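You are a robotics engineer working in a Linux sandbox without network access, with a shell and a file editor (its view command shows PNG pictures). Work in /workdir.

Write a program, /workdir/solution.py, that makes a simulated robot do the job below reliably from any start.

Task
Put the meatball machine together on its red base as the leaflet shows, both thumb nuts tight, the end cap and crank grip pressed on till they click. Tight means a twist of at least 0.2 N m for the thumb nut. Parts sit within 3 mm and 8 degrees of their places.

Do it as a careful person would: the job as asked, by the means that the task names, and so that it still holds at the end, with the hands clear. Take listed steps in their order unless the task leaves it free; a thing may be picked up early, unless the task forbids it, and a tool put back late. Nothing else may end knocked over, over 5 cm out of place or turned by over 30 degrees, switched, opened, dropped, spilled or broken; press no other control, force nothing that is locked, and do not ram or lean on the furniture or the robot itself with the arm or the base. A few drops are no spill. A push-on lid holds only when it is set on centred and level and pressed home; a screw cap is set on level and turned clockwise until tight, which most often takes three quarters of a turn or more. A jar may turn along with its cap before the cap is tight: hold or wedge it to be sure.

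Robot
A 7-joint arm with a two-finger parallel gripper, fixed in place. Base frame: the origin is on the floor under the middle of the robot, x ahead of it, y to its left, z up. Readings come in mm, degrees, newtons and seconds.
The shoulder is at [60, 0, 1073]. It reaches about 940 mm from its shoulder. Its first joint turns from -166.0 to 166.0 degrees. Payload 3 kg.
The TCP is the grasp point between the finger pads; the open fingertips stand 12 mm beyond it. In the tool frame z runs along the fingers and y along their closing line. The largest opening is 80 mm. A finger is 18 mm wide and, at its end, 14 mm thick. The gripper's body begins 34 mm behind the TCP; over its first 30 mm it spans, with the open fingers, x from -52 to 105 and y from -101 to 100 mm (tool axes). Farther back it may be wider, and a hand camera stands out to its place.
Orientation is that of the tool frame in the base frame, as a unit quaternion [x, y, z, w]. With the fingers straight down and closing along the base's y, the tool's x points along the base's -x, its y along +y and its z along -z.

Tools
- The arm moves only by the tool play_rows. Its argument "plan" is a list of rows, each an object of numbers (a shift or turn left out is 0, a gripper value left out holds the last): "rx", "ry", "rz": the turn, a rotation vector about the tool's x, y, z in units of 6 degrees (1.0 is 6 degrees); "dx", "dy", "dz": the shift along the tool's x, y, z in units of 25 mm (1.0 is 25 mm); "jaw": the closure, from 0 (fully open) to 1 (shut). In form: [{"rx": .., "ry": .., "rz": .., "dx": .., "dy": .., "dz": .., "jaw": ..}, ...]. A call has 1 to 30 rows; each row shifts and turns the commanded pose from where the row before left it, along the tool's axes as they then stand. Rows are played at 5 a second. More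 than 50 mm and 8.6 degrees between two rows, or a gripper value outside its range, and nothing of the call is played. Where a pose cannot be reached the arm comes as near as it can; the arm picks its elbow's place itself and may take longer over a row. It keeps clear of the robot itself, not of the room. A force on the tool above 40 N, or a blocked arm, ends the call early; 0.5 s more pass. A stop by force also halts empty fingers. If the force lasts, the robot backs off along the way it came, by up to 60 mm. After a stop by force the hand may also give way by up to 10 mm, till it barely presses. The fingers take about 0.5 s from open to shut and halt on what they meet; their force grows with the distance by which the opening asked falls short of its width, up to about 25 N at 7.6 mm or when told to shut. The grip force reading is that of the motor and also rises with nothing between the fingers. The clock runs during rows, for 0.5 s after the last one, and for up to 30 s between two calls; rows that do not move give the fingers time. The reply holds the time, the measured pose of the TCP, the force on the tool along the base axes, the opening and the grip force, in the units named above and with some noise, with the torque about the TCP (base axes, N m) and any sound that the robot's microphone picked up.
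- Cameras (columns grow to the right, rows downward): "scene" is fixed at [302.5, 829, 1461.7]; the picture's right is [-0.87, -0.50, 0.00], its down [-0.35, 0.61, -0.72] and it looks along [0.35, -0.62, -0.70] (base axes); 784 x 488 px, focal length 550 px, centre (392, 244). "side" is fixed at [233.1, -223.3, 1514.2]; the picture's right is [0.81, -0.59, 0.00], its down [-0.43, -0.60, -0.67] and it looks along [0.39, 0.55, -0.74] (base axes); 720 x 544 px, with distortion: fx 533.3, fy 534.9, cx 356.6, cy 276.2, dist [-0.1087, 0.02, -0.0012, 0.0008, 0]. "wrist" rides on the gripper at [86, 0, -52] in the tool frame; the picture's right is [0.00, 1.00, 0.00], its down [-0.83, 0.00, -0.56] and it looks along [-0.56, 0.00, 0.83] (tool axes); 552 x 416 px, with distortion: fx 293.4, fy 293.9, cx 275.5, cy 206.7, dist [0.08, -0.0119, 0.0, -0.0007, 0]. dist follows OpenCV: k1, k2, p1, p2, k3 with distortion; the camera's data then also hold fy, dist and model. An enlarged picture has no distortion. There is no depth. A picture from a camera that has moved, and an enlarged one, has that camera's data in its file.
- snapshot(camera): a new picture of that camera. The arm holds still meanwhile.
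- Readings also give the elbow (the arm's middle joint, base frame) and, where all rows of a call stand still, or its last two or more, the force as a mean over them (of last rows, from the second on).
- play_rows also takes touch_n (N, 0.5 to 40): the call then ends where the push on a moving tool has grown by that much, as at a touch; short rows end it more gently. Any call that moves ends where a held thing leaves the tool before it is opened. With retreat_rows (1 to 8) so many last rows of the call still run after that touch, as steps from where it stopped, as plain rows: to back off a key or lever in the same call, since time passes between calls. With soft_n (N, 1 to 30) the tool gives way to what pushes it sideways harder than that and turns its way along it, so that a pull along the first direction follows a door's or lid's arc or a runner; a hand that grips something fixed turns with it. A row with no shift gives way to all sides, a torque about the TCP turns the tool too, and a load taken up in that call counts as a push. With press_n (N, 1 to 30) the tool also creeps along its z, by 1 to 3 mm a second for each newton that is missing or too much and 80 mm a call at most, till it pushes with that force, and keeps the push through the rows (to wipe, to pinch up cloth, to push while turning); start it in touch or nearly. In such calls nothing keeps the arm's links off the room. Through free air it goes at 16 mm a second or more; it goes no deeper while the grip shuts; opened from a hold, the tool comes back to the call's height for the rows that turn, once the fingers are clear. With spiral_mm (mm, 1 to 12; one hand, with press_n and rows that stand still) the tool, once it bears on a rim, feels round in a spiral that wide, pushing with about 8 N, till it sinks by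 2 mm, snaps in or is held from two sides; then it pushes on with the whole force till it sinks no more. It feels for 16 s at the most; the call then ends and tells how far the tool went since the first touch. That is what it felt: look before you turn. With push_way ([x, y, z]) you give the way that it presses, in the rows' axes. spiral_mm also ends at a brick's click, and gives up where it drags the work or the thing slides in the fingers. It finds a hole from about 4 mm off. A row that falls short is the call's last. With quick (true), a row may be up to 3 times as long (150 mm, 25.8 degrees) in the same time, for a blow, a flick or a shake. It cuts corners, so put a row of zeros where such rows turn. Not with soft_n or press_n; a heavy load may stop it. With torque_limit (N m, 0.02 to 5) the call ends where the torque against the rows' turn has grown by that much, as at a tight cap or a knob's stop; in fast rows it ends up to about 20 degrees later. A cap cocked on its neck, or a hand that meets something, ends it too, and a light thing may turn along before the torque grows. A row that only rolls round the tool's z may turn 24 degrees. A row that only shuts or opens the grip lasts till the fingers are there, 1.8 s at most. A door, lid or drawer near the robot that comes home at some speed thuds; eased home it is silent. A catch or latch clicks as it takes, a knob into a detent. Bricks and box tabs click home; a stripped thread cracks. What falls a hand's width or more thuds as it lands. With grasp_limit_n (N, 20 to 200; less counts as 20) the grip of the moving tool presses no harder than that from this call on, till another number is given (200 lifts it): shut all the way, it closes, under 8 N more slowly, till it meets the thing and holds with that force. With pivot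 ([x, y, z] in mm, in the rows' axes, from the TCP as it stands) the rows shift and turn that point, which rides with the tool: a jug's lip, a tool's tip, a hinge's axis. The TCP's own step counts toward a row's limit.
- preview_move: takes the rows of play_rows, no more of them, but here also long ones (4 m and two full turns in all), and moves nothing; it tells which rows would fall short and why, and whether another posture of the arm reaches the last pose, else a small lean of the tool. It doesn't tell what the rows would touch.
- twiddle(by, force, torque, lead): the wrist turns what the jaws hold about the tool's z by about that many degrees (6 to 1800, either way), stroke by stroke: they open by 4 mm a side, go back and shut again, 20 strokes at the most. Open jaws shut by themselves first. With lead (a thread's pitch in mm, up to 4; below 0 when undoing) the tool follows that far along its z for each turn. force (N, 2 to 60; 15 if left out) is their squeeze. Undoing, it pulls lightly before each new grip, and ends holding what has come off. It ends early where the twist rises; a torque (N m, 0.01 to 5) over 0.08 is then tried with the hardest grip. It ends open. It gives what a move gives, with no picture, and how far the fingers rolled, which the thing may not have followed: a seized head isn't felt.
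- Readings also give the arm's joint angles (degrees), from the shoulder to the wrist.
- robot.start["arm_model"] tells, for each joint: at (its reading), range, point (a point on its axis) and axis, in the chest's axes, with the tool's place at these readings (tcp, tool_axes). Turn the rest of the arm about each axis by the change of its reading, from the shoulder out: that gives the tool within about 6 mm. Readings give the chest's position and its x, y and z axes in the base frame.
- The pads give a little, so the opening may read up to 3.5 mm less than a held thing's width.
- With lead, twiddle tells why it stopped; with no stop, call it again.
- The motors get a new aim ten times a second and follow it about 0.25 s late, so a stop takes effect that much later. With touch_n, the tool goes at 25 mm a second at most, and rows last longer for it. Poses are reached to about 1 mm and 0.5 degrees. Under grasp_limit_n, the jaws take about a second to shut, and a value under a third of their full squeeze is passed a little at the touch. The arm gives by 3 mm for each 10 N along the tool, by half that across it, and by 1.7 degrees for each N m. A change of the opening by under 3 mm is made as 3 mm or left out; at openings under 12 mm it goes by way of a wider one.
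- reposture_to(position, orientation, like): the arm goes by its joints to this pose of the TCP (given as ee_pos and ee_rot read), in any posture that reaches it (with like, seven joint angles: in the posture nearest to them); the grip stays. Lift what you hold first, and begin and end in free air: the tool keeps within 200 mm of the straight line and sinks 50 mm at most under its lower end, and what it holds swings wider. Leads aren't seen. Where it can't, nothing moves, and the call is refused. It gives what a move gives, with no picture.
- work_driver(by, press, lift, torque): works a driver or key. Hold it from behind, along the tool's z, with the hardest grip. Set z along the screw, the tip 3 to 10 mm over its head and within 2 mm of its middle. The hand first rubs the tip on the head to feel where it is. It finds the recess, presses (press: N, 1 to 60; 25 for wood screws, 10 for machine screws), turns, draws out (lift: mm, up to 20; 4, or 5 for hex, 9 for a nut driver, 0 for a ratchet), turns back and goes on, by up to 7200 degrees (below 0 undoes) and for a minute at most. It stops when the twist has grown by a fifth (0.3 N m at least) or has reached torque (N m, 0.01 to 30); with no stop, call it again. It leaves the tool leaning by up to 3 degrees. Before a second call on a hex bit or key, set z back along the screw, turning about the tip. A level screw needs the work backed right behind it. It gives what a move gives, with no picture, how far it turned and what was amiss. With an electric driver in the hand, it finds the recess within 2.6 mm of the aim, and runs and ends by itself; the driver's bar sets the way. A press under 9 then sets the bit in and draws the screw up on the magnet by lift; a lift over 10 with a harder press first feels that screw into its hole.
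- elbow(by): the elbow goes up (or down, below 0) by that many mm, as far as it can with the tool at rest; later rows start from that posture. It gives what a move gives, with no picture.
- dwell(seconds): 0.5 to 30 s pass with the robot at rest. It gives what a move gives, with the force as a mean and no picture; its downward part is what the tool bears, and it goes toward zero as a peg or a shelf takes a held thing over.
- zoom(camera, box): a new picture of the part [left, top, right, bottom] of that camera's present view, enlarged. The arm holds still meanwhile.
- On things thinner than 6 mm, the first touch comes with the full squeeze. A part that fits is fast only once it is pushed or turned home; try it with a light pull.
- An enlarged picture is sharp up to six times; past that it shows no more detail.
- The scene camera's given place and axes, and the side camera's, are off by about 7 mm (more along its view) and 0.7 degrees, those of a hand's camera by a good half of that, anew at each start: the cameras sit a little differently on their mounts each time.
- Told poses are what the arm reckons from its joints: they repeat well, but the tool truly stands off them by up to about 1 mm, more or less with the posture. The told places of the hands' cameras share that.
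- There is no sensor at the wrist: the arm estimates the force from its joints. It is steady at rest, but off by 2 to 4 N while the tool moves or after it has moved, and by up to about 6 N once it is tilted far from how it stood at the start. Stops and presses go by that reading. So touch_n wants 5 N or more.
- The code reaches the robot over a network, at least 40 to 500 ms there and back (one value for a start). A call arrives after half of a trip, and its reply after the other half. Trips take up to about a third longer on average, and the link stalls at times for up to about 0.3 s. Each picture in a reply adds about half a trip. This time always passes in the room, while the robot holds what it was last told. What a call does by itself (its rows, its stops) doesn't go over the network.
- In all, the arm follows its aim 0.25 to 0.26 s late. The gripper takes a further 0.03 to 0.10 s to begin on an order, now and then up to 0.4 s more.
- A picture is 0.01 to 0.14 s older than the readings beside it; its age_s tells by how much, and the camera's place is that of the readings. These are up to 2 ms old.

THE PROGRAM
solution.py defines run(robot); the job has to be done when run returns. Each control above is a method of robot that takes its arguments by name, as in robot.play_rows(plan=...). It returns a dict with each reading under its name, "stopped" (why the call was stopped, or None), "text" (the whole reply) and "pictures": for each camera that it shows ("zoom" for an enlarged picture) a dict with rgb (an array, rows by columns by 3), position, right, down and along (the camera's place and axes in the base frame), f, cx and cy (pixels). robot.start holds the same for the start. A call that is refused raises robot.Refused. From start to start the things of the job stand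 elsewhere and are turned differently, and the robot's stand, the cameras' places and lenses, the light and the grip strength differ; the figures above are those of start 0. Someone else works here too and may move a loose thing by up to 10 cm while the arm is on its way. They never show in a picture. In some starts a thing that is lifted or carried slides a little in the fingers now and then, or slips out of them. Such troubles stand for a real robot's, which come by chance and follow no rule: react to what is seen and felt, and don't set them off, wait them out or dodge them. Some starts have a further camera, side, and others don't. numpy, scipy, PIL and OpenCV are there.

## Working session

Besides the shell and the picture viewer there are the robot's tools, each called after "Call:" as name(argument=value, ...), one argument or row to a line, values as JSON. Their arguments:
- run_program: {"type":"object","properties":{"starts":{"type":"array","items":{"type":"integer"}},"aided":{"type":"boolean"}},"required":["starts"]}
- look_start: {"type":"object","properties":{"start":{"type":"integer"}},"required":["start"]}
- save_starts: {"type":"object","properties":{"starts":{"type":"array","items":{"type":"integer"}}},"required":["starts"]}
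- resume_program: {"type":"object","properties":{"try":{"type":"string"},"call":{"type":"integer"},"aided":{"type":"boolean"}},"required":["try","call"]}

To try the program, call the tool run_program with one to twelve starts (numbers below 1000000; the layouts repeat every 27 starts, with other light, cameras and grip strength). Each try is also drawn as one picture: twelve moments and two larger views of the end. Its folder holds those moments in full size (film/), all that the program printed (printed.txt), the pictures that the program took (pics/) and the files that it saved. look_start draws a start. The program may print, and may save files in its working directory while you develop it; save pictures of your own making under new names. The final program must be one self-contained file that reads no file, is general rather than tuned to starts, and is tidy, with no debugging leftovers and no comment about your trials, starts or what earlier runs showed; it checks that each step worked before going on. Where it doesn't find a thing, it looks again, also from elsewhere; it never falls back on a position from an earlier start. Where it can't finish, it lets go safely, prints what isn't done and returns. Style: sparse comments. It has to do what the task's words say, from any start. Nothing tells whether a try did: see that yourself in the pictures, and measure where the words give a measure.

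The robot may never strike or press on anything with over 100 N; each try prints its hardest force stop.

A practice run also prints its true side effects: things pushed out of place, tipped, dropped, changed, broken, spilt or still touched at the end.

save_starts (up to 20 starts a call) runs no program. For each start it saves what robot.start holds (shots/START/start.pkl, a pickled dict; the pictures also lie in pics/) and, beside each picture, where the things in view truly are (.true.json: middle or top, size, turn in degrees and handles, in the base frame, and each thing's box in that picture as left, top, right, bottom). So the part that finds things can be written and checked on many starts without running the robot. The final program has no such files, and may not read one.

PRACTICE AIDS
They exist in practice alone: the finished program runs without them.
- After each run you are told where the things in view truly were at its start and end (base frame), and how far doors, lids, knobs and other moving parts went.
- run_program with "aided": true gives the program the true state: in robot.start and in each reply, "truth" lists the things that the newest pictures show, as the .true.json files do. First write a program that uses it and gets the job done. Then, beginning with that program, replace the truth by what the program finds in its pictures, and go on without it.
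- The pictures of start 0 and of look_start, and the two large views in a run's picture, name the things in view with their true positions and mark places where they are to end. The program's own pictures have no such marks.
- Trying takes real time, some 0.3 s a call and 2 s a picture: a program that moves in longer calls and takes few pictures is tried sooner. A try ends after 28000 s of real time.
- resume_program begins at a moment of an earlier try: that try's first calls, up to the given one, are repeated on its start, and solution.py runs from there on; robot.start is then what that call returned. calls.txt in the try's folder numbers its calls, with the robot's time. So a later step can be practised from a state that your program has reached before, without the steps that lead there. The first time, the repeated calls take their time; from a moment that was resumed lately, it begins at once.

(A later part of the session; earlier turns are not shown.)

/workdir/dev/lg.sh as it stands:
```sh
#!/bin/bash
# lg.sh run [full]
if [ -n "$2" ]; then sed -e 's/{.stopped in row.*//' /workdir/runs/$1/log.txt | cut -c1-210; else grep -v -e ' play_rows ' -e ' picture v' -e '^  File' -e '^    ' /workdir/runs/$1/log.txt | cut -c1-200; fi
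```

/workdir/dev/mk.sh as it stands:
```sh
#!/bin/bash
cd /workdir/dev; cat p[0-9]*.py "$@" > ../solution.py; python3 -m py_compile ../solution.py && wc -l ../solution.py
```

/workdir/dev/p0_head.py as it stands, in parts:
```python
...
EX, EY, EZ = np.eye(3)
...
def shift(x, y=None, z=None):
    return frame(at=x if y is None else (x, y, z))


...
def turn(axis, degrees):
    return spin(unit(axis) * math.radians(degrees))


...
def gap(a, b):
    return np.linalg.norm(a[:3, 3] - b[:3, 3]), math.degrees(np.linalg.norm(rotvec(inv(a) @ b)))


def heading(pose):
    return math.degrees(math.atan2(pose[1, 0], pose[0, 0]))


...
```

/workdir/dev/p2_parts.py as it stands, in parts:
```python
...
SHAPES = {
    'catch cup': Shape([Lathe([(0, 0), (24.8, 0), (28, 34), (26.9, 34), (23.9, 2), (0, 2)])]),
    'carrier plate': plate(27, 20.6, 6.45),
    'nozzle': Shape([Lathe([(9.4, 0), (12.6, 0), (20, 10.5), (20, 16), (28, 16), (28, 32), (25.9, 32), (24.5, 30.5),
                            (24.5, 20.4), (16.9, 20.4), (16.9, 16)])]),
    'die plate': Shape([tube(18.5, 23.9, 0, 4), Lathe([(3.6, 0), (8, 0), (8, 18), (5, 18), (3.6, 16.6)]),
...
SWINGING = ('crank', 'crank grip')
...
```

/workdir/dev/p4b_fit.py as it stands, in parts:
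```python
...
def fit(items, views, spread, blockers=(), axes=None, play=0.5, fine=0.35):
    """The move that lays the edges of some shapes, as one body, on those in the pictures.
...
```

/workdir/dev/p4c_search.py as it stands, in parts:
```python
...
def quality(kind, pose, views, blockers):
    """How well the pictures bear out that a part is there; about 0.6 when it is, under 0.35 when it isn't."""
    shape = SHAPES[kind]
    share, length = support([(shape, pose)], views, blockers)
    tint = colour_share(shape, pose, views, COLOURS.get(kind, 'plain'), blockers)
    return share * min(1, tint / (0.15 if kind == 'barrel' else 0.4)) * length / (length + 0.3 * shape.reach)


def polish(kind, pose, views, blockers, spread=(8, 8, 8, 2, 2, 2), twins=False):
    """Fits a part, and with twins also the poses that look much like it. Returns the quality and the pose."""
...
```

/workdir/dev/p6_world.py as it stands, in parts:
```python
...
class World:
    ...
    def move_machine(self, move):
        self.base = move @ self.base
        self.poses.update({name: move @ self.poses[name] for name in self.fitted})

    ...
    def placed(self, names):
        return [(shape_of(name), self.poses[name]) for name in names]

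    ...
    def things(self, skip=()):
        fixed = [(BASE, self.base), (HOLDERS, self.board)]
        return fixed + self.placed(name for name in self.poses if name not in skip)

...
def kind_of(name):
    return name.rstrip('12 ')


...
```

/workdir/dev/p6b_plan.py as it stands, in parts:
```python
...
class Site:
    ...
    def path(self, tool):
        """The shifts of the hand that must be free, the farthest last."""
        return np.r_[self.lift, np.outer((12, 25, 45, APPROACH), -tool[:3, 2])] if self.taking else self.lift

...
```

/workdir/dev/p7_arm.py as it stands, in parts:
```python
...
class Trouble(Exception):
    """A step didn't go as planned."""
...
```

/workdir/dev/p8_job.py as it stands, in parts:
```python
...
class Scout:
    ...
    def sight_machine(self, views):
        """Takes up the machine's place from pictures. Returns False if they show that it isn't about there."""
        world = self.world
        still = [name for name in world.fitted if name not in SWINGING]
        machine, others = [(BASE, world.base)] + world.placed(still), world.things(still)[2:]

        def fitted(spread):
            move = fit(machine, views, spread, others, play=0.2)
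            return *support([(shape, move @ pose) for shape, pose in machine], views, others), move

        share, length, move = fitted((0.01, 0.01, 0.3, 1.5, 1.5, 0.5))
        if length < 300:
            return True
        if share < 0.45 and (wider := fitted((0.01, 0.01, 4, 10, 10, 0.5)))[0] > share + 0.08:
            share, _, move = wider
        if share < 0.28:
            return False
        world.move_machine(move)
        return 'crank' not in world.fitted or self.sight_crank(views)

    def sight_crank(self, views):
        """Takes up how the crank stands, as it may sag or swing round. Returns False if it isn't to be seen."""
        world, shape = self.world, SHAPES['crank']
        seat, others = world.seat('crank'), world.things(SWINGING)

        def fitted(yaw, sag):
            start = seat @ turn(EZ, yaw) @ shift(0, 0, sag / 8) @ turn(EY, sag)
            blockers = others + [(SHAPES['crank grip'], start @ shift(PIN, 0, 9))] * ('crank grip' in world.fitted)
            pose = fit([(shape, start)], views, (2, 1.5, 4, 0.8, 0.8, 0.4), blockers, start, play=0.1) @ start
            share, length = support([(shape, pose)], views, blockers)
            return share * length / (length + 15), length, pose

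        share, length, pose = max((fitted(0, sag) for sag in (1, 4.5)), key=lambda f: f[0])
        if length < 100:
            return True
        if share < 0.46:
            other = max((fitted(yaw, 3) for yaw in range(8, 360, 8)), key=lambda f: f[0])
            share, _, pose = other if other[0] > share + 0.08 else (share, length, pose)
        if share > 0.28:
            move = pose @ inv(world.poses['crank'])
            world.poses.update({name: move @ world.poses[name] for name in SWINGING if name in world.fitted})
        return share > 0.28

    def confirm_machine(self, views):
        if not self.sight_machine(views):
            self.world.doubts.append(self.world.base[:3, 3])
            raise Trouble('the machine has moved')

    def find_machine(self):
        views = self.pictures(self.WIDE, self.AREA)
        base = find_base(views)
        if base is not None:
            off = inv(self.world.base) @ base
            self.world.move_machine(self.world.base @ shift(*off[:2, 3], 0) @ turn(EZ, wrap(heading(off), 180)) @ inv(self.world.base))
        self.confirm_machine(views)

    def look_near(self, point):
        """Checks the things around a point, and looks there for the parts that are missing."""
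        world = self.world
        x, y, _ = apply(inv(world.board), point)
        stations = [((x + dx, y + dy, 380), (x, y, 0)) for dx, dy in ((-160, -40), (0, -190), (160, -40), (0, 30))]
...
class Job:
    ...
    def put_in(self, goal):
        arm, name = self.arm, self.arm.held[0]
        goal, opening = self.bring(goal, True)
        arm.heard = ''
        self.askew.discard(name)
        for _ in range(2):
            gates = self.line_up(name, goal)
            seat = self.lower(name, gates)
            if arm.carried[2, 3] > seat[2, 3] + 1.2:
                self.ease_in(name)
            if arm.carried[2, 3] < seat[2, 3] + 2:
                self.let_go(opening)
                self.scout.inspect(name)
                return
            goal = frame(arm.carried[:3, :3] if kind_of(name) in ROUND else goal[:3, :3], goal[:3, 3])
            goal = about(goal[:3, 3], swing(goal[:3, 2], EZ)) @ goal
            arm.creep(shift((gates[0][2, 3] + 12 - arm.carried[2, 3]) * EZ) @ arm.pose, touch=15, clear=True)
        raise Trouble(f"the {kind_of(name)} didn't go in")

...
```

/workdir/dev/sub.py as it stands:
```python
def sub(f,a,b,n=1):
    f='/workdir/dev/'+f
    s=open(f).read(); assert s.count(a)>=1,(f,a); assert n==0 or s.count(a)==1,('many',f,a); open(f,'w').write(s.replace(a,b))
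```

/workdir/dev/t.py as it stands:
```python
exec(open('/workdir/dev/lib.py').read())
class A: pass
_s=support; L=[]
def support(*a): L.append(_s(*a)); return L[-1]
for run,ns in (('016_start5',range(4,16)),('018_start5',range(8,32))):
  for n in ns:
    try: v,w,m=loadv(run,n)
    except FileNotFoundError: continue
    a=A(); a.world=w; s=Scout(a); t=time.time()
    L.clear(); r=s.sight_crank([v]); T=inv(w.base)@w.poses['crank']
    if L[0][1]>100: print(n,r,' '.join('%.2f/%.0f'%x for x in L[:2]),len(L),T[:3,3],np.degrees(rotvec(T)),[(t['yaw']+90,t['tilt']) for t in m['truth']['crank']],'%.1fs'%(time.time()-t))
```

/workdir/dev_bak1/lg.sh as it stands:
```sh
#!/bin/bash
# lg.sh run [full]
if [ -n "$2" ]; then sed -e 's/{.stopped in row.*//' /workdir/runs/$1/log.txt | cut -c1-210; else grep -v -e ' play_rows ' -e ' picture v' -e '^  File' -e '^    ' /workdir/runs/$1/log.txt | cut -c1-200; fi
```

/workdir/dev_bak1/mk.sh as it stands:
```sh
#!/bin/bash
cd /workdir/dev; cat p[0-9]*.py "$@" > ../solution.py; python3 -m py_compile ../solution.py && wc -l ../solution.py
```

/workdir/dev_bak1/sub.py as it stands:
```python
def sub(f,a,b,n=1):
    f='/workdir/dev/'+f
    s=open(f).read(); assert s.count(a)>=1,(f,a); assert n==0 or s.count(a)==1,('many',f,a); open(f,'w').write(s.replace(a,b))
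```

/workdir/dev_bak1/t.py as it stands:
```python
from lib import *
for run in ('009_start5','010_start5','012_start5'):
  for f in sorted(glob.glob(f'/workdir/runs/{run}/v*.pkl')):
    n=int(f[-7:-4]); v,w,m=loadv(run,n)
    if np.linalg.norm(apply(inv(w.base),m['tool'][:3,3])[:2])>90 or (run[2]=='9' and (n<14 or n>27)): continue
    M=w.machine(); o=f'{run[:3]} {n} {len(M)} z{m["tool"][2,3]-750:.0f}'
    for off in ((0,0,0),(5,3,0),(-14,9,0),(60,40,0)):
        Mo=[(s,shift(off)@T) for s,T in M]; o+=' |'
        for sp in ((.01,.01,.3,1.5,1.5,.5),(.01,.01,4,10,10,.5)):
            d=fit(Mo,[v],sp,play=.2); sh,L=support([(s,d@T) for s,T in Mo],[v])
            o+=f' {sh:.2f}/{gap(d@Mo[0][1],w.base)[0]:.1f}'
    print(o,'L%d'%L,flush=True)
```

```bash
cd /workdir; python3 - <<'E'
s=open('dev/p8_job.py').read()
a=s.index('    def sight_crank'); b=s.index('    def confirm_machine')
s=s[:a]+'''    def sight_crank(self, views):
        """Takes up how the crank stands, as it may sag or swing round. Returns False if it isn't to be seen."""
        world, shape, seat = self.world, SHAPES['crank'], self.world.seat('crank')
        riders = [name for name in SWINGING[1:] if name in world.poses and gap(world.poses[name], world.seat(name))[0] < 10]
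        others = world.things(('crank', *riders))

        def fitted(yaw, sag, spread):
            swung = seat @ turn(EZ, yaw) @ inv(seat)
            blockers = others + [(rider, swung @ pose) for rider, pose in world.placed(riders)]
            start = swung @ seat @ shift(0, 0, sag / 8) @ turn(EY, sag)
            pose = fit([(shape, start)], views, spread, blockers, start, play=0.1) @ start
            return quality('crank', pose, views, blockers), pose, swung

        if support([(shape, seat)], views, others + world.placed(riders))[1] < 120:
            return True
        best = max((fitted(0, sag, (2, 1.5, 4, 0.8, 0.8, 0.4)) for sag in (1, 4.5)), key=lambda f: f[0])
        if best[0] < 0.42:
            other = max((fitted(yaw, 1, (2, 3, 4, 0.8, 0.8, 1)) for yaw in range(0, 360, 8)), key=lambda f: f[0])
            best = other if other[0] > best[0] + 0.08 else best
        if best[0] < 0.27:
            return False
        swung = seat @ turn(EZ, heading(inv(seat) @ best[1])) @ inv(seat)
        world.poses.update({'crank': best[1], **{name: swung @ world.poses[name] for name in riders}})
        return True

'''+s[b:]
s=s.replace("return quality('crank', pose, views, blockers), pose, swung","return quality('crank', pose, views, blockers), pose")
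open('dev/p8_job.py','w').write(s)
E
sed -i 's/_s=support; L=\[\]/_s=quality; L=[]/; s/def support/def quality/; s/if L\[0\]\[1\]>100/if L/; s/%.2f\/%.0f/%.2f/; s/L\[:2\]),len(L)/L[:2]),len(L),"%.2f"%max(L)/; s/r=s.sight_crank/r=s.sight_machine/' dev/t.py; python3 dev/t.py
```

```text
4 True 0.51 0.51 2 0.51 [ -0.68  -0.43 194.04] [ 0.64  3.85 -0.35] [(0.0, 5)] 0.3s
5 True 0.52 0.52 2 0.52 [ -0.64  -0.24 194.06] [-0.5   3.88 -0.1 ] [(0.0, 5)] 0.3s
6 True 0.49 0.49 2 0.49 [ -0.63  -0.38 193.98] [ 0.83  3.97 -0.55] [(0.0, 5)] 0.3s
7 True 0.53 0.55 2 0.55 [ -0.55   0.11 193.83] [ 0.74  3.88 -0.33] [(0.0, 5)] 0.4s
8 True 0.55 0.54 2 0.55 [ -0.64   0.97 193.45] [ 0.25 -0.05 -0.28] [(0.0, 1)] 0.4s
12 True 0.20 0.22 47 0.51 [ -0.62  -0.1  194.74] [  1.56  -3.68 -23.45] [(-24.0, 2)] 1.3s
13 True 0.34 0.22 47 0.44 [ -0.33  -0.01 194.65] [  0.84  -1.51 -25.85] [(-24.0, 2)] 1.2s
14 False 0.22 0.18 47 0.22 [  0.51   0.08 196.47] [ 0.24  2.74 -0.13] [(-24.0, 2)] 1.5s
15 True 0.24 0.25 47 0.61 [ -1.25  -0.02 193.22] [ -1.38  -1.63 -24.26] [(-24.0, 2)] 1.4s
10 True 0.57 0.58 2 0.58 [  0.    -0.19 194.18] [-0.25  4.19  0.46] [(0.0, 5)] 0.3s
11 True 0.60 0.60 2 0.60 [ -0.29  -0.15 194.  ] [-0.83  4.76  0.14] [(0.0, 5)] 0.2s
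12 True 0.47 0.50 2 0.50 [ -0.07   0.01 194.  ] [ 0.21  4.97 -0.1 ] [(0.0, 5)] 0.3s
13 True 0.51 0.54 2 0.54 [ -0.42   0.12 193.89] [ 0.69  5.13 -0.12] [(0.0, 5)] 0.4s
14 True 0.55 0.54 2 0.55 [ -0.08   0.31 193.48] [1.   0.01 0.29] [(1.0, 1)] 0.4s
15 True 0.55 0.55 2 0.55 [ -0.53   0.82 193.47] [ 0.59  0.02 -0.57] [(0.0, 1)] 0.4s
19 True 0.55 0.55 2 0.55 [  0.26  -0.12 193.65] [ 0.92  0.36 -0.09] [(0.0, 1)] 0.2s
21 True 0.61 0.62 2 0.62 [  0.83  -0.23 193.96] [-1.93  3.57 -0.71] [(-1.0, 5)] 0.2s
22 True 0.60 0.62 2 0.62 [ -0.11   0.39 194.01] [-2.32  3.32 -0.96] [(-1.0, 5)] 0.3s
23 True 0.62 0.61 2 0.62 [  0.44   0.17 193.49] [ 1.68  0.82 -1.2 ] [(-1.0, 4)] 0.3s
24 True 0.67 0.66 2 0.67 [  0.39   0.48 193.56] [ 1.06  1.16 -1.47] [(-1.0, 4)] 0.3s
25 True 0.53 0.58 2 0.58 [ -0.09   0.26 193.82] [-5.36  3.91 22.77] [(23.0, 5)] 0.3s
26 True 0.56 0.61 2 0.61 [ -0.1    0.25 193.82] [-4.93  3.87 22.81] [(23.0, 5)] 0.3s
27 True 0.59 0.62 2 0.62 [  1.02  -0.17 193.88] [ 0.19  4.53 17.86] [(17.0, 4)] 0.3s
28 True 0.50 0.49 2 0.50 [  0.86  -0.14 193.27] [ 0.13  2.54 15.45] [(17.0, 4)] 0.8s
29 True 0.51 0.49 2 0.51 [  1.08   0.18 193.23] [-0.28  2.91 -0.39] [(-1.0, 4)] 0.7s
```

```bash
cd /workdir; cat > /tmp/e3.py <<'E'
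import sys; sys.path.insert(0,'/workdir/dev')
from sub import sub
f='p8_job.py'
sub(f,'''        if share < 0.28:
            return False
        world.move_machine(move)
        return 'crank' not in world.fitted or self.sight_crank(views)
''','''        if share > 0.28:
            world.move_machine(move)
        return share > 0.28
''')
sub(f,'''        world, shape, seat = self.world, SHAPES['crank'], self.world.seat('crank')
''','''        world, shape, seat = self.world, SHAPES['crank'], self.world.seat('crank')
        if 'crank' not in world.fitted:
            return True
''')
sub(f,'''        if not self.sight_machine(views):
            self.world.doubts.append(self.world.base[:3, 3])
            raise Trouble('the machine has moved')
''','''        if not (self.sight_machine(views) and self.sight_crank(views)):
            self.world.doubts.append(self.world.base[:3, 3])
            raise Trouble("the machine isn't as it was left")
''')
sub(f,'''        self.confirm_machine(views)

    def look_near''','''        if not self.sight_machine(views):
            raise Trouble("the machine wasn't found again")

    def review_machine(self, views):
        """Checks the machine, and that the part which went on last is still in its place."""
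        world = self.world
        if not self.sight_machine(views):
            self.find_machine()
        self.sight_crank(views)
        for name in world.fitted[-1:]:
            kind, pose, others = kind_of(name), world.poses[name], world.things((name,))
            in_view = support([(SHAPES[kind], pose)], views, others)[1] > 8 * SHAPES[kind].reach
            if in_view and polish(kind, pose, views, others, (1.5, 1.5, 3, 0.7, 0.7, 0.7))[0] < 0.25:
                world.fitted.remove(name)

    def look_near''')
sub(f,'''            if not self.sight_machine(views):
                self.find_machine()
            ledges''','''            self.review_machine(views)
            ledges''')
sub(f,'''        raise Trouble(f"the {kind_of(name)} didn't go in")''','''        self.world.doubts.append(self.world.base[:3, 3])
        raise Trouble(f"the {kind_of(name)} didn't go in")''')
E
python3 /tmp/e3.py; cat dev/t_plan.py; ls /tmp/*.pkl | head -40; ls shots
```

```text
from lib import *
for s in map(int,sys.argv[1:]):
    V,P=calibrated(s); b=P[0]; w=World(b); w.poses=pickle.load(open(f'/tmp/found{s}.pkl','rb')); w.clutter=np.r_[cloth_points(b,V[:6]),leaflet_points(b,V[:6])]
    if 'feed spindle' not in w.poses: w.poses['feed spindle']=b@shift(-230,-35,0)
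    K=Kinematics(pickle.load(open(f'/workdir/shots/{s}/start.pkl','rb'))); pl=Planner(w,K); o=f'{s}:'
    def show(p):
        g=p.grip.pose
        w.poses[p.name]=p.goal@p.grip.pose@inv(p.pick.tool)@w.poses[p.name]
        return f' {"" if p.final else "ASIDE-"}{p.name.split()[-1][:4]} {p.cost:.1f}/t{angle(g[:3,2],-EZ):.0f}'+('*' if p.lift[2]<49.9 else '')+(f'w{p.grip.width}' if p.grip.cost>4 else '')
    t0=time.time(); shut=pl.shut_in(); o+=str({k:round(float(v),1) for k,v in shut.items()})+'(%.0fs)'%(time.time()-t0)
    for n,(at,entry) in STEPS.items():
        t0=time.time(); goal=b@shift(at); top=max(apply(inv(b),w.cloud(w.loose())[:-len(w.clutter)])[:,2].max(),0)+12
        for m in list(shut):
            src=pl.source(m)
            if m==n: del shut[m]
            elif pl.hardship(src)<shut[m]-2 and (p:=pl.lay_aside(src)): o+=' EARLY'+show(p); del shut[m]
        for k in range(4):
            p=pl.next_move(n)
            if not p: o+=f' [{n} NONE]'; w.poses[n]=goal; break
            o+=show(p)
            if p.final: break
        if time.time()-t0>16: o+='(%.0fs)'%(time.time()-t0)
        w.fitted.append(n)
    print(o,flush=True)
/tmp/P.pkl
/tmp/P2.pkl
/tmp/cal0.pkl
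/tmp/cal1.pkl
/tmp/cal10.pkl
/tmp/cal11.pkl
/tmp/cal12.pkl
/tmp/cal13.pkl
/tmp/cal2.pkl
/tmp/cal3.pkl
/tmp/cal4.pkl
/tmp/cal5.pkl
/tmp/cal6.pkl
/tmp/cal7.pkl
/tmp/cal8.pkl
/tmp/cal9.pkl
/tmp/fix0.pkl
/tmp/fix9.pkl
/tmp/found0.pkl
/tmp/found1.pkl
/tmp/found10.pkl
/tmp/found11.pkl
/tmp/found12.pkl
/tmp/found13.pkl
/tmp/found2.pkl
/tmp/found3.pkl
/tmp/found4.pkl
/tmp/found5.pkl
/tmp/found6.pkl
/tmp/found7.pkl
/tmp/found8.pkl
/tmp/found9.pkl
/tmp/true0.pkl
/tmp/true1.pkl
/tmp/true10.pkl
/tmp/true11.pkl
/tmp/true12.pkl
/tmp/true13.pkl
/tmp/true2.pkl
/tmp/true3.pkl
0
1
10
11
12
13
2
3
4
5
6
7
8
9
```

```bash
cd /workdir; sed -i 's/p.goal@p.grip.pose@inv(p.pick.tool)@w.poses\[p.name\]/p.goal/; s/for n,(at,entry) in STEPS.items():/for n,(at,entry,_) in STEPS.items():/' dev/t_plan.py; dev/mk.sh d_log.py
```

```text
2353 ../solution.py
```

Call:
run_program(
  starts=[27,36],
  aided=true,
)

```text
start 27: the program ran to its end; ended at 1104 s after 650 calls; force stops 0; side effects: none; picture: runs/019_start27/film.png
truly, at the start (base frame, mm): catch cup middle [552.0, 344.0, 767.0], turned 41.0 degrees; carrier plate middle [618.0, 210.0, 766.0], turned -90.0 degrees; nozzle middle [624.0, 474.0, 766.0], turned 174.0 degrees; die plate middle [576.0, 558.0, 762.0], turned -82.0 degrees; barrel middle [548.0, 479.0, 776.0], turned -151.0 degrees; feed spindle middle [782.0, 532.0, 765.0], turned -119.0 degrees; hopper middle [816.0, 477.0, 765.0], turned 170.0 degrees; bridge bar middle [552.0, 210.0, 766.0], turned -90.0 degrees; bearing bush middle [604.0, 69.0, 762.0], turned -144.0 degrees; crank middle [701.0, 76.0, 767.0], turned 149.0 degrees; thumb nut middle [830.0, 105.0, 757.0], turned -118.0 degrees; thumb nut middle [633.0, -65.0, 757.0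], turned 70.0 degrees; end cap middle [517.0, -38.0, 749.0], turned 95.0 degrees; crank grip middle [821.0, -16.0, 761.0], turned 63.0 degrees
truly, at the end (base frame, mm): catch cup middle [725.0, 210.0, 783.0], turned -125.0 degrees; carrier plate middle [725.0, 210.0, 826.0], turned -90.0 degrees; nozzle middle [724.0, 211.0, 830.0], turned 128.0 degrees; die plate middle [724.0, 210.0, 844.0], turned -177.0 degrees; barrel middle [725.0, 210.0, 865.0], turned 54.0 degrees; feed spindle middle [725.0, 210.0, 904.0], turned -89.0 degrees; hopper middle [725.0, 210.0, 898.0], turned -65.0 degrees; bridge bar middle [725.0, 210.0, 922.0], turned 89.0 degrees; bearing bush middle [725.0, 210.0, 931.0], turned 177.0 degrees; crank middle [726.0, 178.0, 959.0], turned -90.0 degrees; thumb nut middle [725.0, 144.0, 933.0], turned -134.0 degrees; thumb nut middle [725.0, 276.0, 933.0], turned 18.0 degrees; end cap middle [657.0, 179.0, 759.0], turned -137.0 degrees; crank grip middle [821.0, -16.0, 761.0], turned 63.0 degrees; machine base middle [725.0, 210.0, 844.0], turned -90.0 degrees; blue work board middle [690.0, 210.0, 760.0], turned -90.0 degrees
end cap: the end cap has swung in the fingers
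end cap: there is no place to lay the end cap down
end cap: there is no place to lay the end cap down
end cap: there is no place to lay the end cap down
end cap: there is no place to lay the end cap down
end cap: there is no place to lay the end cap down
end cap: there is no place to lay the end cap down
end cap: there is no place to lay the end cap down
end cap: there is no place to lay the end cap down
end cap: there is no place to lay the end cap down
end cap: there is no place to lay the end cap down
end cap: there is no place to lay the end cap down
end cap: there is no place to lay the end cap down
Stopped: the end cap couldn't be fitted.
Not fitted: end cap, crank grip.
fitted 12 robot 1104 s, real 2668 s

start 36: the program ran to its end; ended at 503 s after 279 calls; force stops 0; side effects: none; picture: runs/019_start36/film.png
truly, at the start (base frame, mm): catch cup middle [372.0, 449.0, 765.0], turned 2.0 degrees; carrier plate middle [468.0, 210.0, 766.0], turned -90.0 degrees; nozzle middle [591.0, 502.0, 766.0], turned -85.0 degrees; die plate middle [385.0, 532.0, 759.0], turned 169.0 degrees; barrel middle [508.0, 375.0, 776.0], turned -124.0 degrees; feed spindle middle [540.0, 440.0, 810.0], turned -90.0 degrees; hopper middle [625.0, 380.0, 765.0], turned -90.0 degrees; bridge bar middle [402.0, 210.0, 766.0], turned -90.0 degrees; bearing bush middle [690.0, 175.0, 762.0], turned -89.0 degrees; crank middle [565.0, -21.0, 767.0], turned 72.0 degrees; thumb nut middle [507.0, 85.0, 757.0], turned 52.0 degrees; thumb nut middle [484.0, -13.0, 757.0], turned 135.0 degrees; end cap middle [415.0, -86.0, 758.0], turned 24.0 degrees; crank grip middle [568.0, 50.0, 761.0], turned -10.0 degrees
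truly, at the end (base frame, mm): catch cup middle [575.0, 210.0, 783.0], turned -77.0 degrees; carrier plate middle [575.0, 210.0, 826.0], turned -90.0 degrees; nozzle middle [575.0, 210.0, 830.0], turned 35.0 degrees; die plate middle [576.0, 210.0, 844.0], turned -87.0 degrees; barrel middle [575.0, 210.0, 865.0], turned 131.0 degrees; feed spindle middle [575.0, 210.0, 904.0], turned -17.0 degrees; hopper middle [575.0, 210.0, 898.0], turned -145.0 degrees; bridge bar middle [403.0, 210.0, 766.0], turned -90.0 degrees; bearing bush middle [690.0, 175.0, 762.0], turned -89.0 degrees; crank middle [565.0, -21.0, 767.0], turned 72.0 degrees; thumb nut middle [507.0, 85.0, 757.0], turned 52.0 degrees; thumb nut middle [484.0, -13.0, 757.0], turned 135.0 degrees; end cap middle [415.0, -86.0, 758.0], turned 24.0 degrees; crank grip middle [570.0, 56.0, 761.0], turned 74.0 degrees; blue work board middle [540.0, 210.0, 760.0], turned -90.0 degrees; machine base middle [575.0, 210.0, 844.0], turned -90.0 degrees
carrier plate: no way was found to take the carrier plate
bridge bar: no free way for the arm
bridge bar: there is no place to lay the bridge bar down
bridge bar: there is no place to lay the bridge bar down
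bridge bar: there is no place to lay the bridge bar down
bridge bar: there is no place to lay the bridge bar down
bridge bar: there is no place to lay the bridge bar down
bridge bar: there is no place to lay the bridge bar down
bridge bar: there is no place to lay the bridge bar down
bridge bar: there is no place to lay the bridge bar down
bridge bar: there is no place to lay the bridge bar down
bridge bar: there is no place to lay the bridge bar down
bridge bar: there is no place to lay the bridge bar down
bridge bar: there is no place to lay the bridge bar down
bridge bar: there is no place to lay the bridge bar down
Stopped: the bridge bar couldn't be fitted.
Not fitted: bridge bar, bearing bush, thumb nut 1, thumb nut 2, crank, end cap, crank grip.
fitted 7 robot 502 s, real 822 s
```

```bash
cd /workdir; dev/lg.sh 019_start36 | grep -v -e reposture -e '  sight' -e dwell| cut -c1-170 | head -130
```

```text
[52 54s/116] SET UP [574.7 210.6 749.8] -90.01682369323322 missing []
[52 54s/124] ADVANCE catch cup grip force 0.1
[52 54s/125]   TAKE catch cup final cost 1.0 w 55.5 open 70 tau 0 (-239.3 -196.9 -1.0 | 0.5 -22.6 yaw -70) q [ 80.  18. -20. 136. -42.  20.  80.]
[56 92s/157]   resting 73 73 (-239.2 -196.2 -0.7 | 0.0 -23.4 yaw -69) err [-0.9 -0.2 -0.3] tilt 23
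[58 95s/161]   resting 73 72 (-239.2 -196.1 -0.6 | 0.0 -23.4 yaw -69) err [-0.9 -0.1 -0.2] tilt 23
[62 104s/172]   grasped w 53.6 force 24.9
[63 104s/173]   hold q 75 75 moved [-0.   1.1 -1.3] rot [ 0.4  0.4 -0. ] (-239.4 -196.4 48.6 | -0.1 -23.2 yaw -69) err [-0.2 -0.2  0.1] tilt 23
[66 110s/181]   brought, open 69 (0.8 -0.7 226.9 | 0.2 0.3 yaw -150) q [ 22.   8.  -0. 124.  -0.  48.  83.]
[67 110s/182]   hold q 59 66 moved [ 0.7 -1.  -0.2] rot [-0.2 -0.1  0. ] (0.2 -0.8 202.9 | -0.0 -0.0 yaw -150) err [-0.7  0.2 -0.3] tilt 0
[67 110s/182]   crank True (261.6 -19.3 -0.9 | -0.7 -2.3 yaw 162) err [-0.4 -1.2 -0.4] tilt 0 [(72.0, 0)]
[67 110s/182]   gates (0.0 0.0 17.0 | 0.0 0.0 yaw -150)
[72 122s/200]   hold q 74 73 moved [0.2 0.4 0.2] rot [0.1 0.2 0. ] (0.0 0.0 23.5 | 0.1 0.2 yaw -150) err [-0.8 -0.5 -0.5] tilt 0
[72 122s/200]   crank True (261.6 -19.4 -1.1 | -0.7 -2.3 yaw 162) err [-0.4 -1.2 -0.4] tilt 0 [(72.0, 0)]
[72 122s/200]   gates (-0.0 0.0 17.0 | 0.0 0.0 yaw -150)
[73 124s/206]   LOWER short 0.2 (-0.1 0.4 15.6 | 0.1 0.2 yaw -150)
[77 135s/219]   crank True (261.3 -19.6 -0.5 | -0.7 -2.3 yaw 162) err [-0.4 -1.2 -0.4] tilt 0 [(72.0, 0)]
[77 135s/219]   INSPECT catch cup up 0.5 q 65 66 (-0.2 0.3 15.9 | -0.1 -0.4 yaw -150) err [-0.9 -0.1 -0.4] tilt 0 [([575.0, 210.0, 783.0], -77.0)]
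[77 135s/219] ADVANCE catch cup grip force 0.0
[77 135s/219] ADVANCE carrier plate grip force 0.0
[77 135s/225]   TROUBLE in advance no way was found to take the carrier plate
[77 135s/225] RECOVER
[79 144s/232] ADVANCE carrier plate grip force 0.1
[79 144s/232] LOOK NEAR [  -0.  -107.6   13.6] missing []
[100 160s/256]   crank True (261.4 -20.1 -0.5 | -0.7 -2.3 yaw 162) err [-0.4 -1.2 -0.4] tilt 0 [(72.0, 0)]
[100 160s/262]   looked [] missing []
[100 160s/263]   TAKE carrier plate final cost 2.3 w 8.5 open 16 tau 0 (-0.8 -106.6 10.4 | 5.8 -2.3 yaw 0) q [ 18.   5.  10. 153.  11.  17. -72.]
[104 176s/277]   resting 49 49 (-2.2 -107.0 10.9 | 5.4 -1.0 yaw -0) err [-2.7 -0.1 -1.3] tilt 0
[106 180s/281]   resting 49 47 (-2.3 -106.9 11.4 | 5.1 -1.3 yaw -0) err [-2.8  0.  -0.8] tilt 0
[110 188s/294]   grasped w 7.9 force 25.2
[111 188s/295]   hold q 70 71 moved [-0.2 -0.3 -0.1] rot [-0.9  5.1 -0.9] (-2.5 -106.4 60.8 | -0.1 -0.1 yaw 1) err [-0.4 -0.3 -0.4] tilt 0
[113 192s/301]   brought, open 23 (0.7 -23.7 212.7 | -5.4 0.8 yaw -1) q [ 17.   5.   6. 130.   6.  42. -71.]
[114 192s/302]   hold q 68 69 moved [-0.3 -0.4 -0.8] rot [-0.5  0.   0. ] (-0.1 -0.2 203.3 | 0.3 0.7 yaw 0) err [-1.   0.2 -1.1] tilt 0
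[114 192s/302]   crank True (261.4 -20.1 -0.5 | -0.7 -2.3 yaw 162) err [-0.4 -1.2 -0.4] tilt 0 [(72.0, 0)]
[114 192s/302]   gates (0.0 0.0 189.0 | 0.0 -0.0 yaw 0)
[116 194s/305]   hold q 67 68 moved [0.4 0.4 0.4] rot [-0.1  0.  -0. ] (0.1 -0.5 195.4 | 0.1 0.2 yaw 0) err [-0.8 -0.3 -1. ] tilt 0
[116 194s/305]   crank True (261.5 -20.2 -0.6 | -0.7 -2.3 yaw 162) err [-0.4 -1.2 -0.4] tilt 0 [(72.0, 0)]
[116 194s/305]   gates (0.0 0.0 189.0 | 0.0 -0.0 yaw 0)
[119 205s/330]   LOWER short -0.3 (0.5 0.2 71.3 | 0.0 -0.1 yaw 0)
[122 213s/339]   crank True (261.7 -20.3 -0.1 | -0.7 -2.3 yaw 162) err [-0.4 -1.2 -0.4] tilt 0 [(72.0, 0)]
[122 213s/339]   INSPECT carrier plate up -0.2 q 71 72 (0.4 0.1 71.4 | 0.5 0.1 yaw -0) err [-0.7  0.  -1.3] tilt 0 [([575.0, 210.0, 826.0], -90.0)]
[122 213s/339] ADVANCE carrier plate grip force 0.1
[122 213s/339] ADVANCE nozzle grip force 0.1
[122 213s/340]   TAKE nozzle final cost 1.5 w 56.0 open 70 tau 0 (-291.3 15.0 1.7 | 0.2 -0.2 yaw 90) q [43. 45.  0. 81.  0. 53. 44.]
[126 221s/350]   resting 77 77 77 (-291.8 16.0 0.9 | 0.1 -0.1 yaw 90) err [-0.8 -0.3 -0.2] tilt 0
[128 225s/354]   resting 76 76 74 (-291.8 16.0 0.9 | 0.1 -0.1 yaw 90) err [-0.8 -0.3 -0.2] tilt 0
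[132 234s/368]   grasped w 55.1 force 24.8
[133 234s/369]   hold q 68 68 moved [0.4 0.6 0.5] rot [-0.2  0.1  0. ] (-292.5 15.6 51.4 | 0.1 0.1 yaw 90) err [-0.6 -0.6 -0.7] tilt 0
[135 240s/381]   brought, open 71 (-0.5 -0.2 236.6 | -0.0 0.2 yaw 30) q [ 21.   7.   2. 123.  -0.  50. -97.]
[136 240s/382]   hold q 65 65 moved [-0.5 -1.3 -0.1] rot [ 0.1 -0.  -0.1] (-0.9 0.5 203.1 | -0.1 -0.2 yaw -150) err [-1.2 -0.4 -0.6] tilt 0
[136 240s/382]   crank True (261.4 -19.8 -0.6 | -0.7 -2.3 yaw 162) err [-0.4 -1.2 -0.4] tilt 0 [(72.0, 0)]
[136 240s/382]   gates (0.6 -0.2 79.4 | 0.0 0.0 yaw -150)
[139 248s/395]   hold q 64 64 moved [-0.2  0.3 -0.1] rot [ 0.  -0.1 -0. ] (1.0 -0.3 87.3 | -0.1 -0.0 yaw -150) err [-0.9 -0.5 -0. ] tilt 0
[139 248s/395]   crank True (261.5 -20.2 -0.7 | -0.7 -2.3 yaw 162) err [-0.4 -1.2 -0.4] tilt 0 [(72.0, 0)]
[139 248s/395]   gates (0.6 -0.2 79.4 | 0.0 0.0 yaw -150)
[141 253s/405]   LOWER short 0.4 (-0.2 0.2 63.9 | 0.1 -0.2 yaw -150)
[144 261s/417]   crank True (261.5 -19.8 -0.6 | -0.7 -2.3 yaw 162) err [-0.4 -1.2 -0.4] tilt 0 [(72.0, 0)]
[144 261s/417]   INSPECT nozzle up -0.0 q 64 64 (-0.1 0.2 63.7 | 0.0 -0.2 yaw -150) err [-1.  -0.  -0.6] tilt 0 [([575.0, 210.0, 830.0], 35.0)]
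[144 261s/417] ADVANCE nozzle grip force 0.0
[144 261s/417] ADVANCE die plate grip force 0.0
[144 261s/422]   TAKE die plate final cost 4.2 w 16.0 open 30 tau 0 (-322.0 -190.5 -1.5 | -0.2 -0.1 yaw -11) q [ 59.  29.  -0. 111.  -0.  40.  85.]
[148 275s/435]   resting 79 79 79 (-321.5 -190.0 -0.5 | 0.1 -0.1 yaw -11) err [-0.3 -0.2 -0.8] tilt 0
[150 279s/440]   resting 79 79 78 (-321.6 -189.9 -0.2 | 0.1 -0.1 yaw -11) err [-0.5 -0.  -0.6] tilt 0
[154 287s/453]   grasped w 14.4 force 24.6
[155 287s/454]   hold q 74 73 moved [ 0.2  0.6 -0.3] rot [-0.1 -0.1  0. ] (-322.5 -189.6 48.4 | 0.1 -0.2 yaw -11) err [-0.4  0.4 -0.9] tilt 0
[158 295s/464]   brought, open 30 (0.6 0.2 227.9 | 0.1 0.2 yaw -15) q [ 24.   8.  -2. 123.   0.  49. -53.]
[159 295s/465]   hold q 71 71 moved [-1.1 -0.5 -0.4] rot [0.2 0.2 0.3] (-0.1 0.4 203.0 | -0.2 -0.3 yaw 89) err [-1.2  0.4 -0.2] tilt 0
[159 295s/465]   crank True (261.2 -20.7 -0.4 | -0.7 -2.3 yaw 162) err [-0.4 -1.2 -0.4] tilt 0 [(72.0, 0)]
[159 295s/465]   gates (-0.1 0.2 95.6 | 0.0 0.0 yaw 90)
[162 302s/475]   hold q 69 69 moved [ 0.1 -0.1  0.6] rot [ 0.2  0.1 -0.5] (-0.2 0.2 101.9 | -0.3 -0.5 yaw 90) err [-0.9  0.2 -0.5] tilt 0
[162 302s/475]   crank True (261.6 -20.6 -0.4 | -0.7 -2.3 yaw 162) err [-0.4 -1.2 -0.4] tilt 0 [(72.0, 0)]
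[162 302s/475]   gates (0.0 0.1 95.7 | 0.0 0.0 yaw 90)
[164 307s/485]   LOWER short 0.3 (0.2 0.5 84.4 | -0.1 -0.1 yaw 90)
[167 314s/496]   crank True (261.8 -20.7 -0.1 | -0.7 -2.3 yaw 162) err [-0.4 -1.2 -0.4] tilt 0 [(72.0, 0)]
[167 314s/496]   INSPECT die plate up 0.3 q 68 69 (0.1 0.2 84.3 | -0.1 -0.3 yaw 93) err [-1.2  0.2 -1.4] tilt 0 [([575.0, 210.0, 844.0], -87.0)]
[167 314s/496] ADVANCE die plate grip force 0.1
[167 314s/496] ADVANCE barrel grip force 0.1
[167 314s/496]   TAKE barrel final cost 0.7 w 47.8 open 62 tau 0 (-164.5 -66.8 0.7 | -0.1 -0.1 yaw 90) q [ 40.  24.  -0. 120.  -0.  36. -20.]
[171 319s/502]   resting 70 70 70 (-164.7 -66.7 0.4 | 0.1 -0.1 yaw 90) err [-0.8 -0.2 -0.4] tilt 0
[173 323s/506]   resting 67 67 62 (-164.7 -66.6 0.4 | 0.1 -0.1 yaw 90) err [-0.7 -0.1 -0.4] tilt 0
[177 332s/522]   grasped w 47.5 force 25.7
[178 332s/523]   hold q 68 68 moved [-0.2  0.1  0.7] rot [ 0.1 -0.3  0. ] (-164.8 -67.0 50.1 | 0.1 -0.2 yaw 90) err [-0.9  0.6 -0.7] tilt 0
[181 339s/533]   brought, open 63 (-0.2 -0.9 229.2 | -0.2 -0.2 yaw -135) q [ 22.   8.   0. 123.   0.  49.  67.]
[182 339s/534]   hold q 64 64 moved [0.8 0.3 0. ] rot [-0.  -0.4 -0. ] (-0.8 -1.0 202.8 | -0.3 -0.2 yaw -15) err [-0.4  0.2 -0.9] tilt 0
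[182 339s/535]   crank True (261.2 -20.2 -0.7 | -0.7 -2.3 yaw 162) err [-0.4 -1.2 -0.4] tilt 0 [(72.0, 0)]
[182 339s/535]   gates (-0.2 0.2 95.7 | 0.0 -0.0 yaw -15)
[186 346s/546]   hold q 77 77 moved [0.3 0.4 0.3] rot [-0.1  0.4  0. ] (-0.7 0.3 102.2 | 0.6 0.4 yaw -15) err [-0.1  0.3 -1. ] tilt 1
[186 346s/547]   crank True (261.3 -20.5 -0.9 | -0.7 -2.3 yaw 162) err [-0.4 -1.2 -0.4] tilt 0 [(72.0, 0)]
[186 346s/547]   gates (-0.2 0.2 95.7 | 0.0 -0.0 yaw -15)
[188 350s/555]   LOWER short -0.9 (0.0 1.2 87.6 | 0.2 -0.1 yaw -15)
[191 358s/569]   crank True (261.3 -19.9 -0.9 | -0.7 -2.3 yaw 162) err [-0.4 -1.2 -0.4] tilt 0 [(72.0, 0)]
[191 358s/569]   INSPECT barrel up 0.1 q 66 66 (0.1 0.3 88.4 | 0.0 0.0 yaw -15) err [-0.7 -1.  -0.6] tilt 0 [([576.0, 210.0, 865.0], 131.0)]
[191 358s/569] ADVANCE barrel grip force 0.0
[191 358s/569] ADVANCE feed spindle grip force 0.0
[191 358s/569]   TAKE feed spindle final cost 1.6 w 12.0 open 26 tau 0 (-229.7 -35.0 0.2 | -0.1 -0.1 yaw 3) q [ 43.  27.  -0. 103.  -0.  50. 100.]
[195 364s/575]   resting 69 69 (-230.4 -35.2 0.3 | 0.6 0.4 yaw 1) err [-0.5 -0.3  0.1] tilt 0
[197 368s/579]   resting 67 64 (-230.7 -35.4 0.5 | 0.8 0.5 yaw 1) err [-0.6 -0.3  0.2] tilt 0
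[201 377s/594]   grasped w 11.9 force 25.0
[202 377s/595]   hold q 65 67 moved [0.7 0.5 0.6] rot [ 0.   0.4 -0.3] (-230.8 -35.1 50.8 | 1.1 0.7 yaw 1) err [-0.4  0.2  0.5] tilt 0
[204 383s/603]   brought, open 27 (0.5 0.9 293.3 | -0.1 0.4 yaw -75) q [ 21.   3.   2. 119.  -0.  58.   8.]
[205 383s/604]   hold q 62 63 moved [-0.9  0.5  0.9] rot [-0.1 -1.1  0.2] (-0.9 2.2 202.5 | 0.3 -1.0 yaw 75) err [-0.5  0.  -0.5] tilt 1
[205 383s/604]   crank True (261.1 -20.7 -1.0 | -0.7 -2.3 yaw 162) err [-0.4 -1.2 -0.4] tilt 0 [(72.0, 0)]
[205 383s/604]   gates (-0.1 0.5 135.2 | -0.0 0.0 yaw 75)
[208 388s/613]   hold q 67 68 moved [-0.5 -0.5 -0.3] rot [0.3 0.2 0.2] (0.7 1.1 143.1 | -0.5 0.1 yaw 75) err [-0.5  0.1 -0.7] tilt 0
[208 388s/613]   crank True (261.0 -20.9 -0.8 | -0.7 -2.3 yaw 162) err [-0.4 -1.2 -0.4] tilt 0 [(72.0, 0)]
[208 388s/613]   gates (0.1 0.4 135.3 | -0.0 0.0 yaw 75)
[211 396s/626]   LOWER short -0.5 (0.2 0.6 93.1 | -0.1 -0.1 yaw 75)
[214 402s/642]   crank True (261.1 -20.8 -0.7 | -0.7 -2.3 yaw 162) err [-0.4 -1.2 -0.4] tilt 0 [(72.0, 0)]
[214 402s/642]   INSPECT feed spindle up -0.1 q 65 66 (0.2 -0.3 93.2 | -0.3 0.6 yaw 75) err [-0.8  0.2 -1. ] tilt 0 [([575.0, 210.0, 904.0], -17.0)]
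[214 402s/642] ADVANCE feed spindle grip force 0.0
[214 402s/642] ADVANCE hopper grip force 0.0
[214 402s/644]   TAKE hopper final cost 4.4 w 4.0 open 18 tau 40 (-170.0 50.9 0.3 | 0.1 -0.4 yaw 89) q [17. 62.  8. 56. 30. 80. 58.]
[218 410s/652]   resting 74 74 74 (-170.4 51.1 0.1 | 0.1 -0.1 yaw 89) err [-1.1  0.   0.2] tilt 0
[220 414s/656]   resting 75 75 74 (-170.3 51.0 0.1 | 0.1 -0.1 yaw 89) err [-1.  -0.1  0.2] tilt 0
[224 422s/672]   grasped w 2.2 force 25.1
[225 422s/673]   hold q 76 77 moved [-3.6  0.2 -2.6] rot [ 2.1 -0.4 -0.9] (-168.2 54.6 51.2 | -0.8 0.3 yaw 91) err [-1.2 -0.3 -0.7] tilt 1
[228 428s/682]   brought, open 18 (13.1 41.8 265.0 | -38.2 11.5 yaw 164) q [ 13.   5.   1. 127.  58.  40.  77.]
[229 428s/683]   hold q 73 73 moved [-0.3 -0.7  0.9] rot [-0.2  0.6  0. ] (-0.8 -1.1 225.7 | 0.7 -0.2 yaw 30) err [-0.3 -0.2 -0.9] tilt 0
[229 428s/683]   crank True (261.2 -20.1 -1.0 | -0.7 -2.3 yaw 162) err [-0.4 -1.2 -0.4] tilt 0 [(72.0, 0)]
[229 428s/683]   gates (0.3 0.4 140.3 | 0.0 -0.0 yaw 30)
[232 434s/693]   hold q 70 70 moved [-0.1  0.1  0.4] rot [-0.1 -0.1  0.1] (-0.5 0.1 146.7 | 0.1 -0.1 yaw 30) err [-1.1  0.1 -0.7] tilt 0
[232 434s/693]   crank True (261.3 -20.0 -0.8 | -0.7 -2.3 yaw 162) err [-0.4 -1.2 -0.4] tilt 0 [(72.0, 0)]
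[232 434s/693]   gates (0.2 0.4 140.3 | 0.0 -0.0 yaw 30)
[234 439s/706]   LOWER short -0.6 (-0.5 1.1 131.4 | 0.2 -0.1 yaw 30)
[237 445s/720]   crank True (261.3 -20.2 -0.8 | -0.7 -2.3 yaw 162) err [-0.4 -1.2 -0.4] tilt 0 [(72.0, 0)]
[237 445s/720]   INSPECT hopper up 0.5 q 70 70 (-0.2 -0.1 132.3 | 0.4 0.2 yaw 30) err [-1.   0.1 -0.2] tilt 0 [([575.0, 210.0, 898.0], -145.0)]
[237 445s/720] ADVANCE hopper grip force 0.1
[237 445s/720] ADVANCE bridge bar grip force 0.1
[237 445s/722]   TAKE bridge bar final cost 2.6 w 28.0 open 42 tau 30 (-0.2 -173.2 11.0 | 0.0 0.1 yaw -180) q [ 46.  15.  -2. 135. -25.  55. -27.]
[242 456s/733]   resting 73 73 73 (-0.2 -173.3 11.3 | 0.1 -0.1 yaw 180) err [-0.8 -0.4 -0.4] tilt 0
[244 460s/737]   resting 74 75 72 (-0.2 -173.2 11.2 | 0.1 -0.1 yaw 180) err [-0.9 -0.2 -0.6] tilt 0
```

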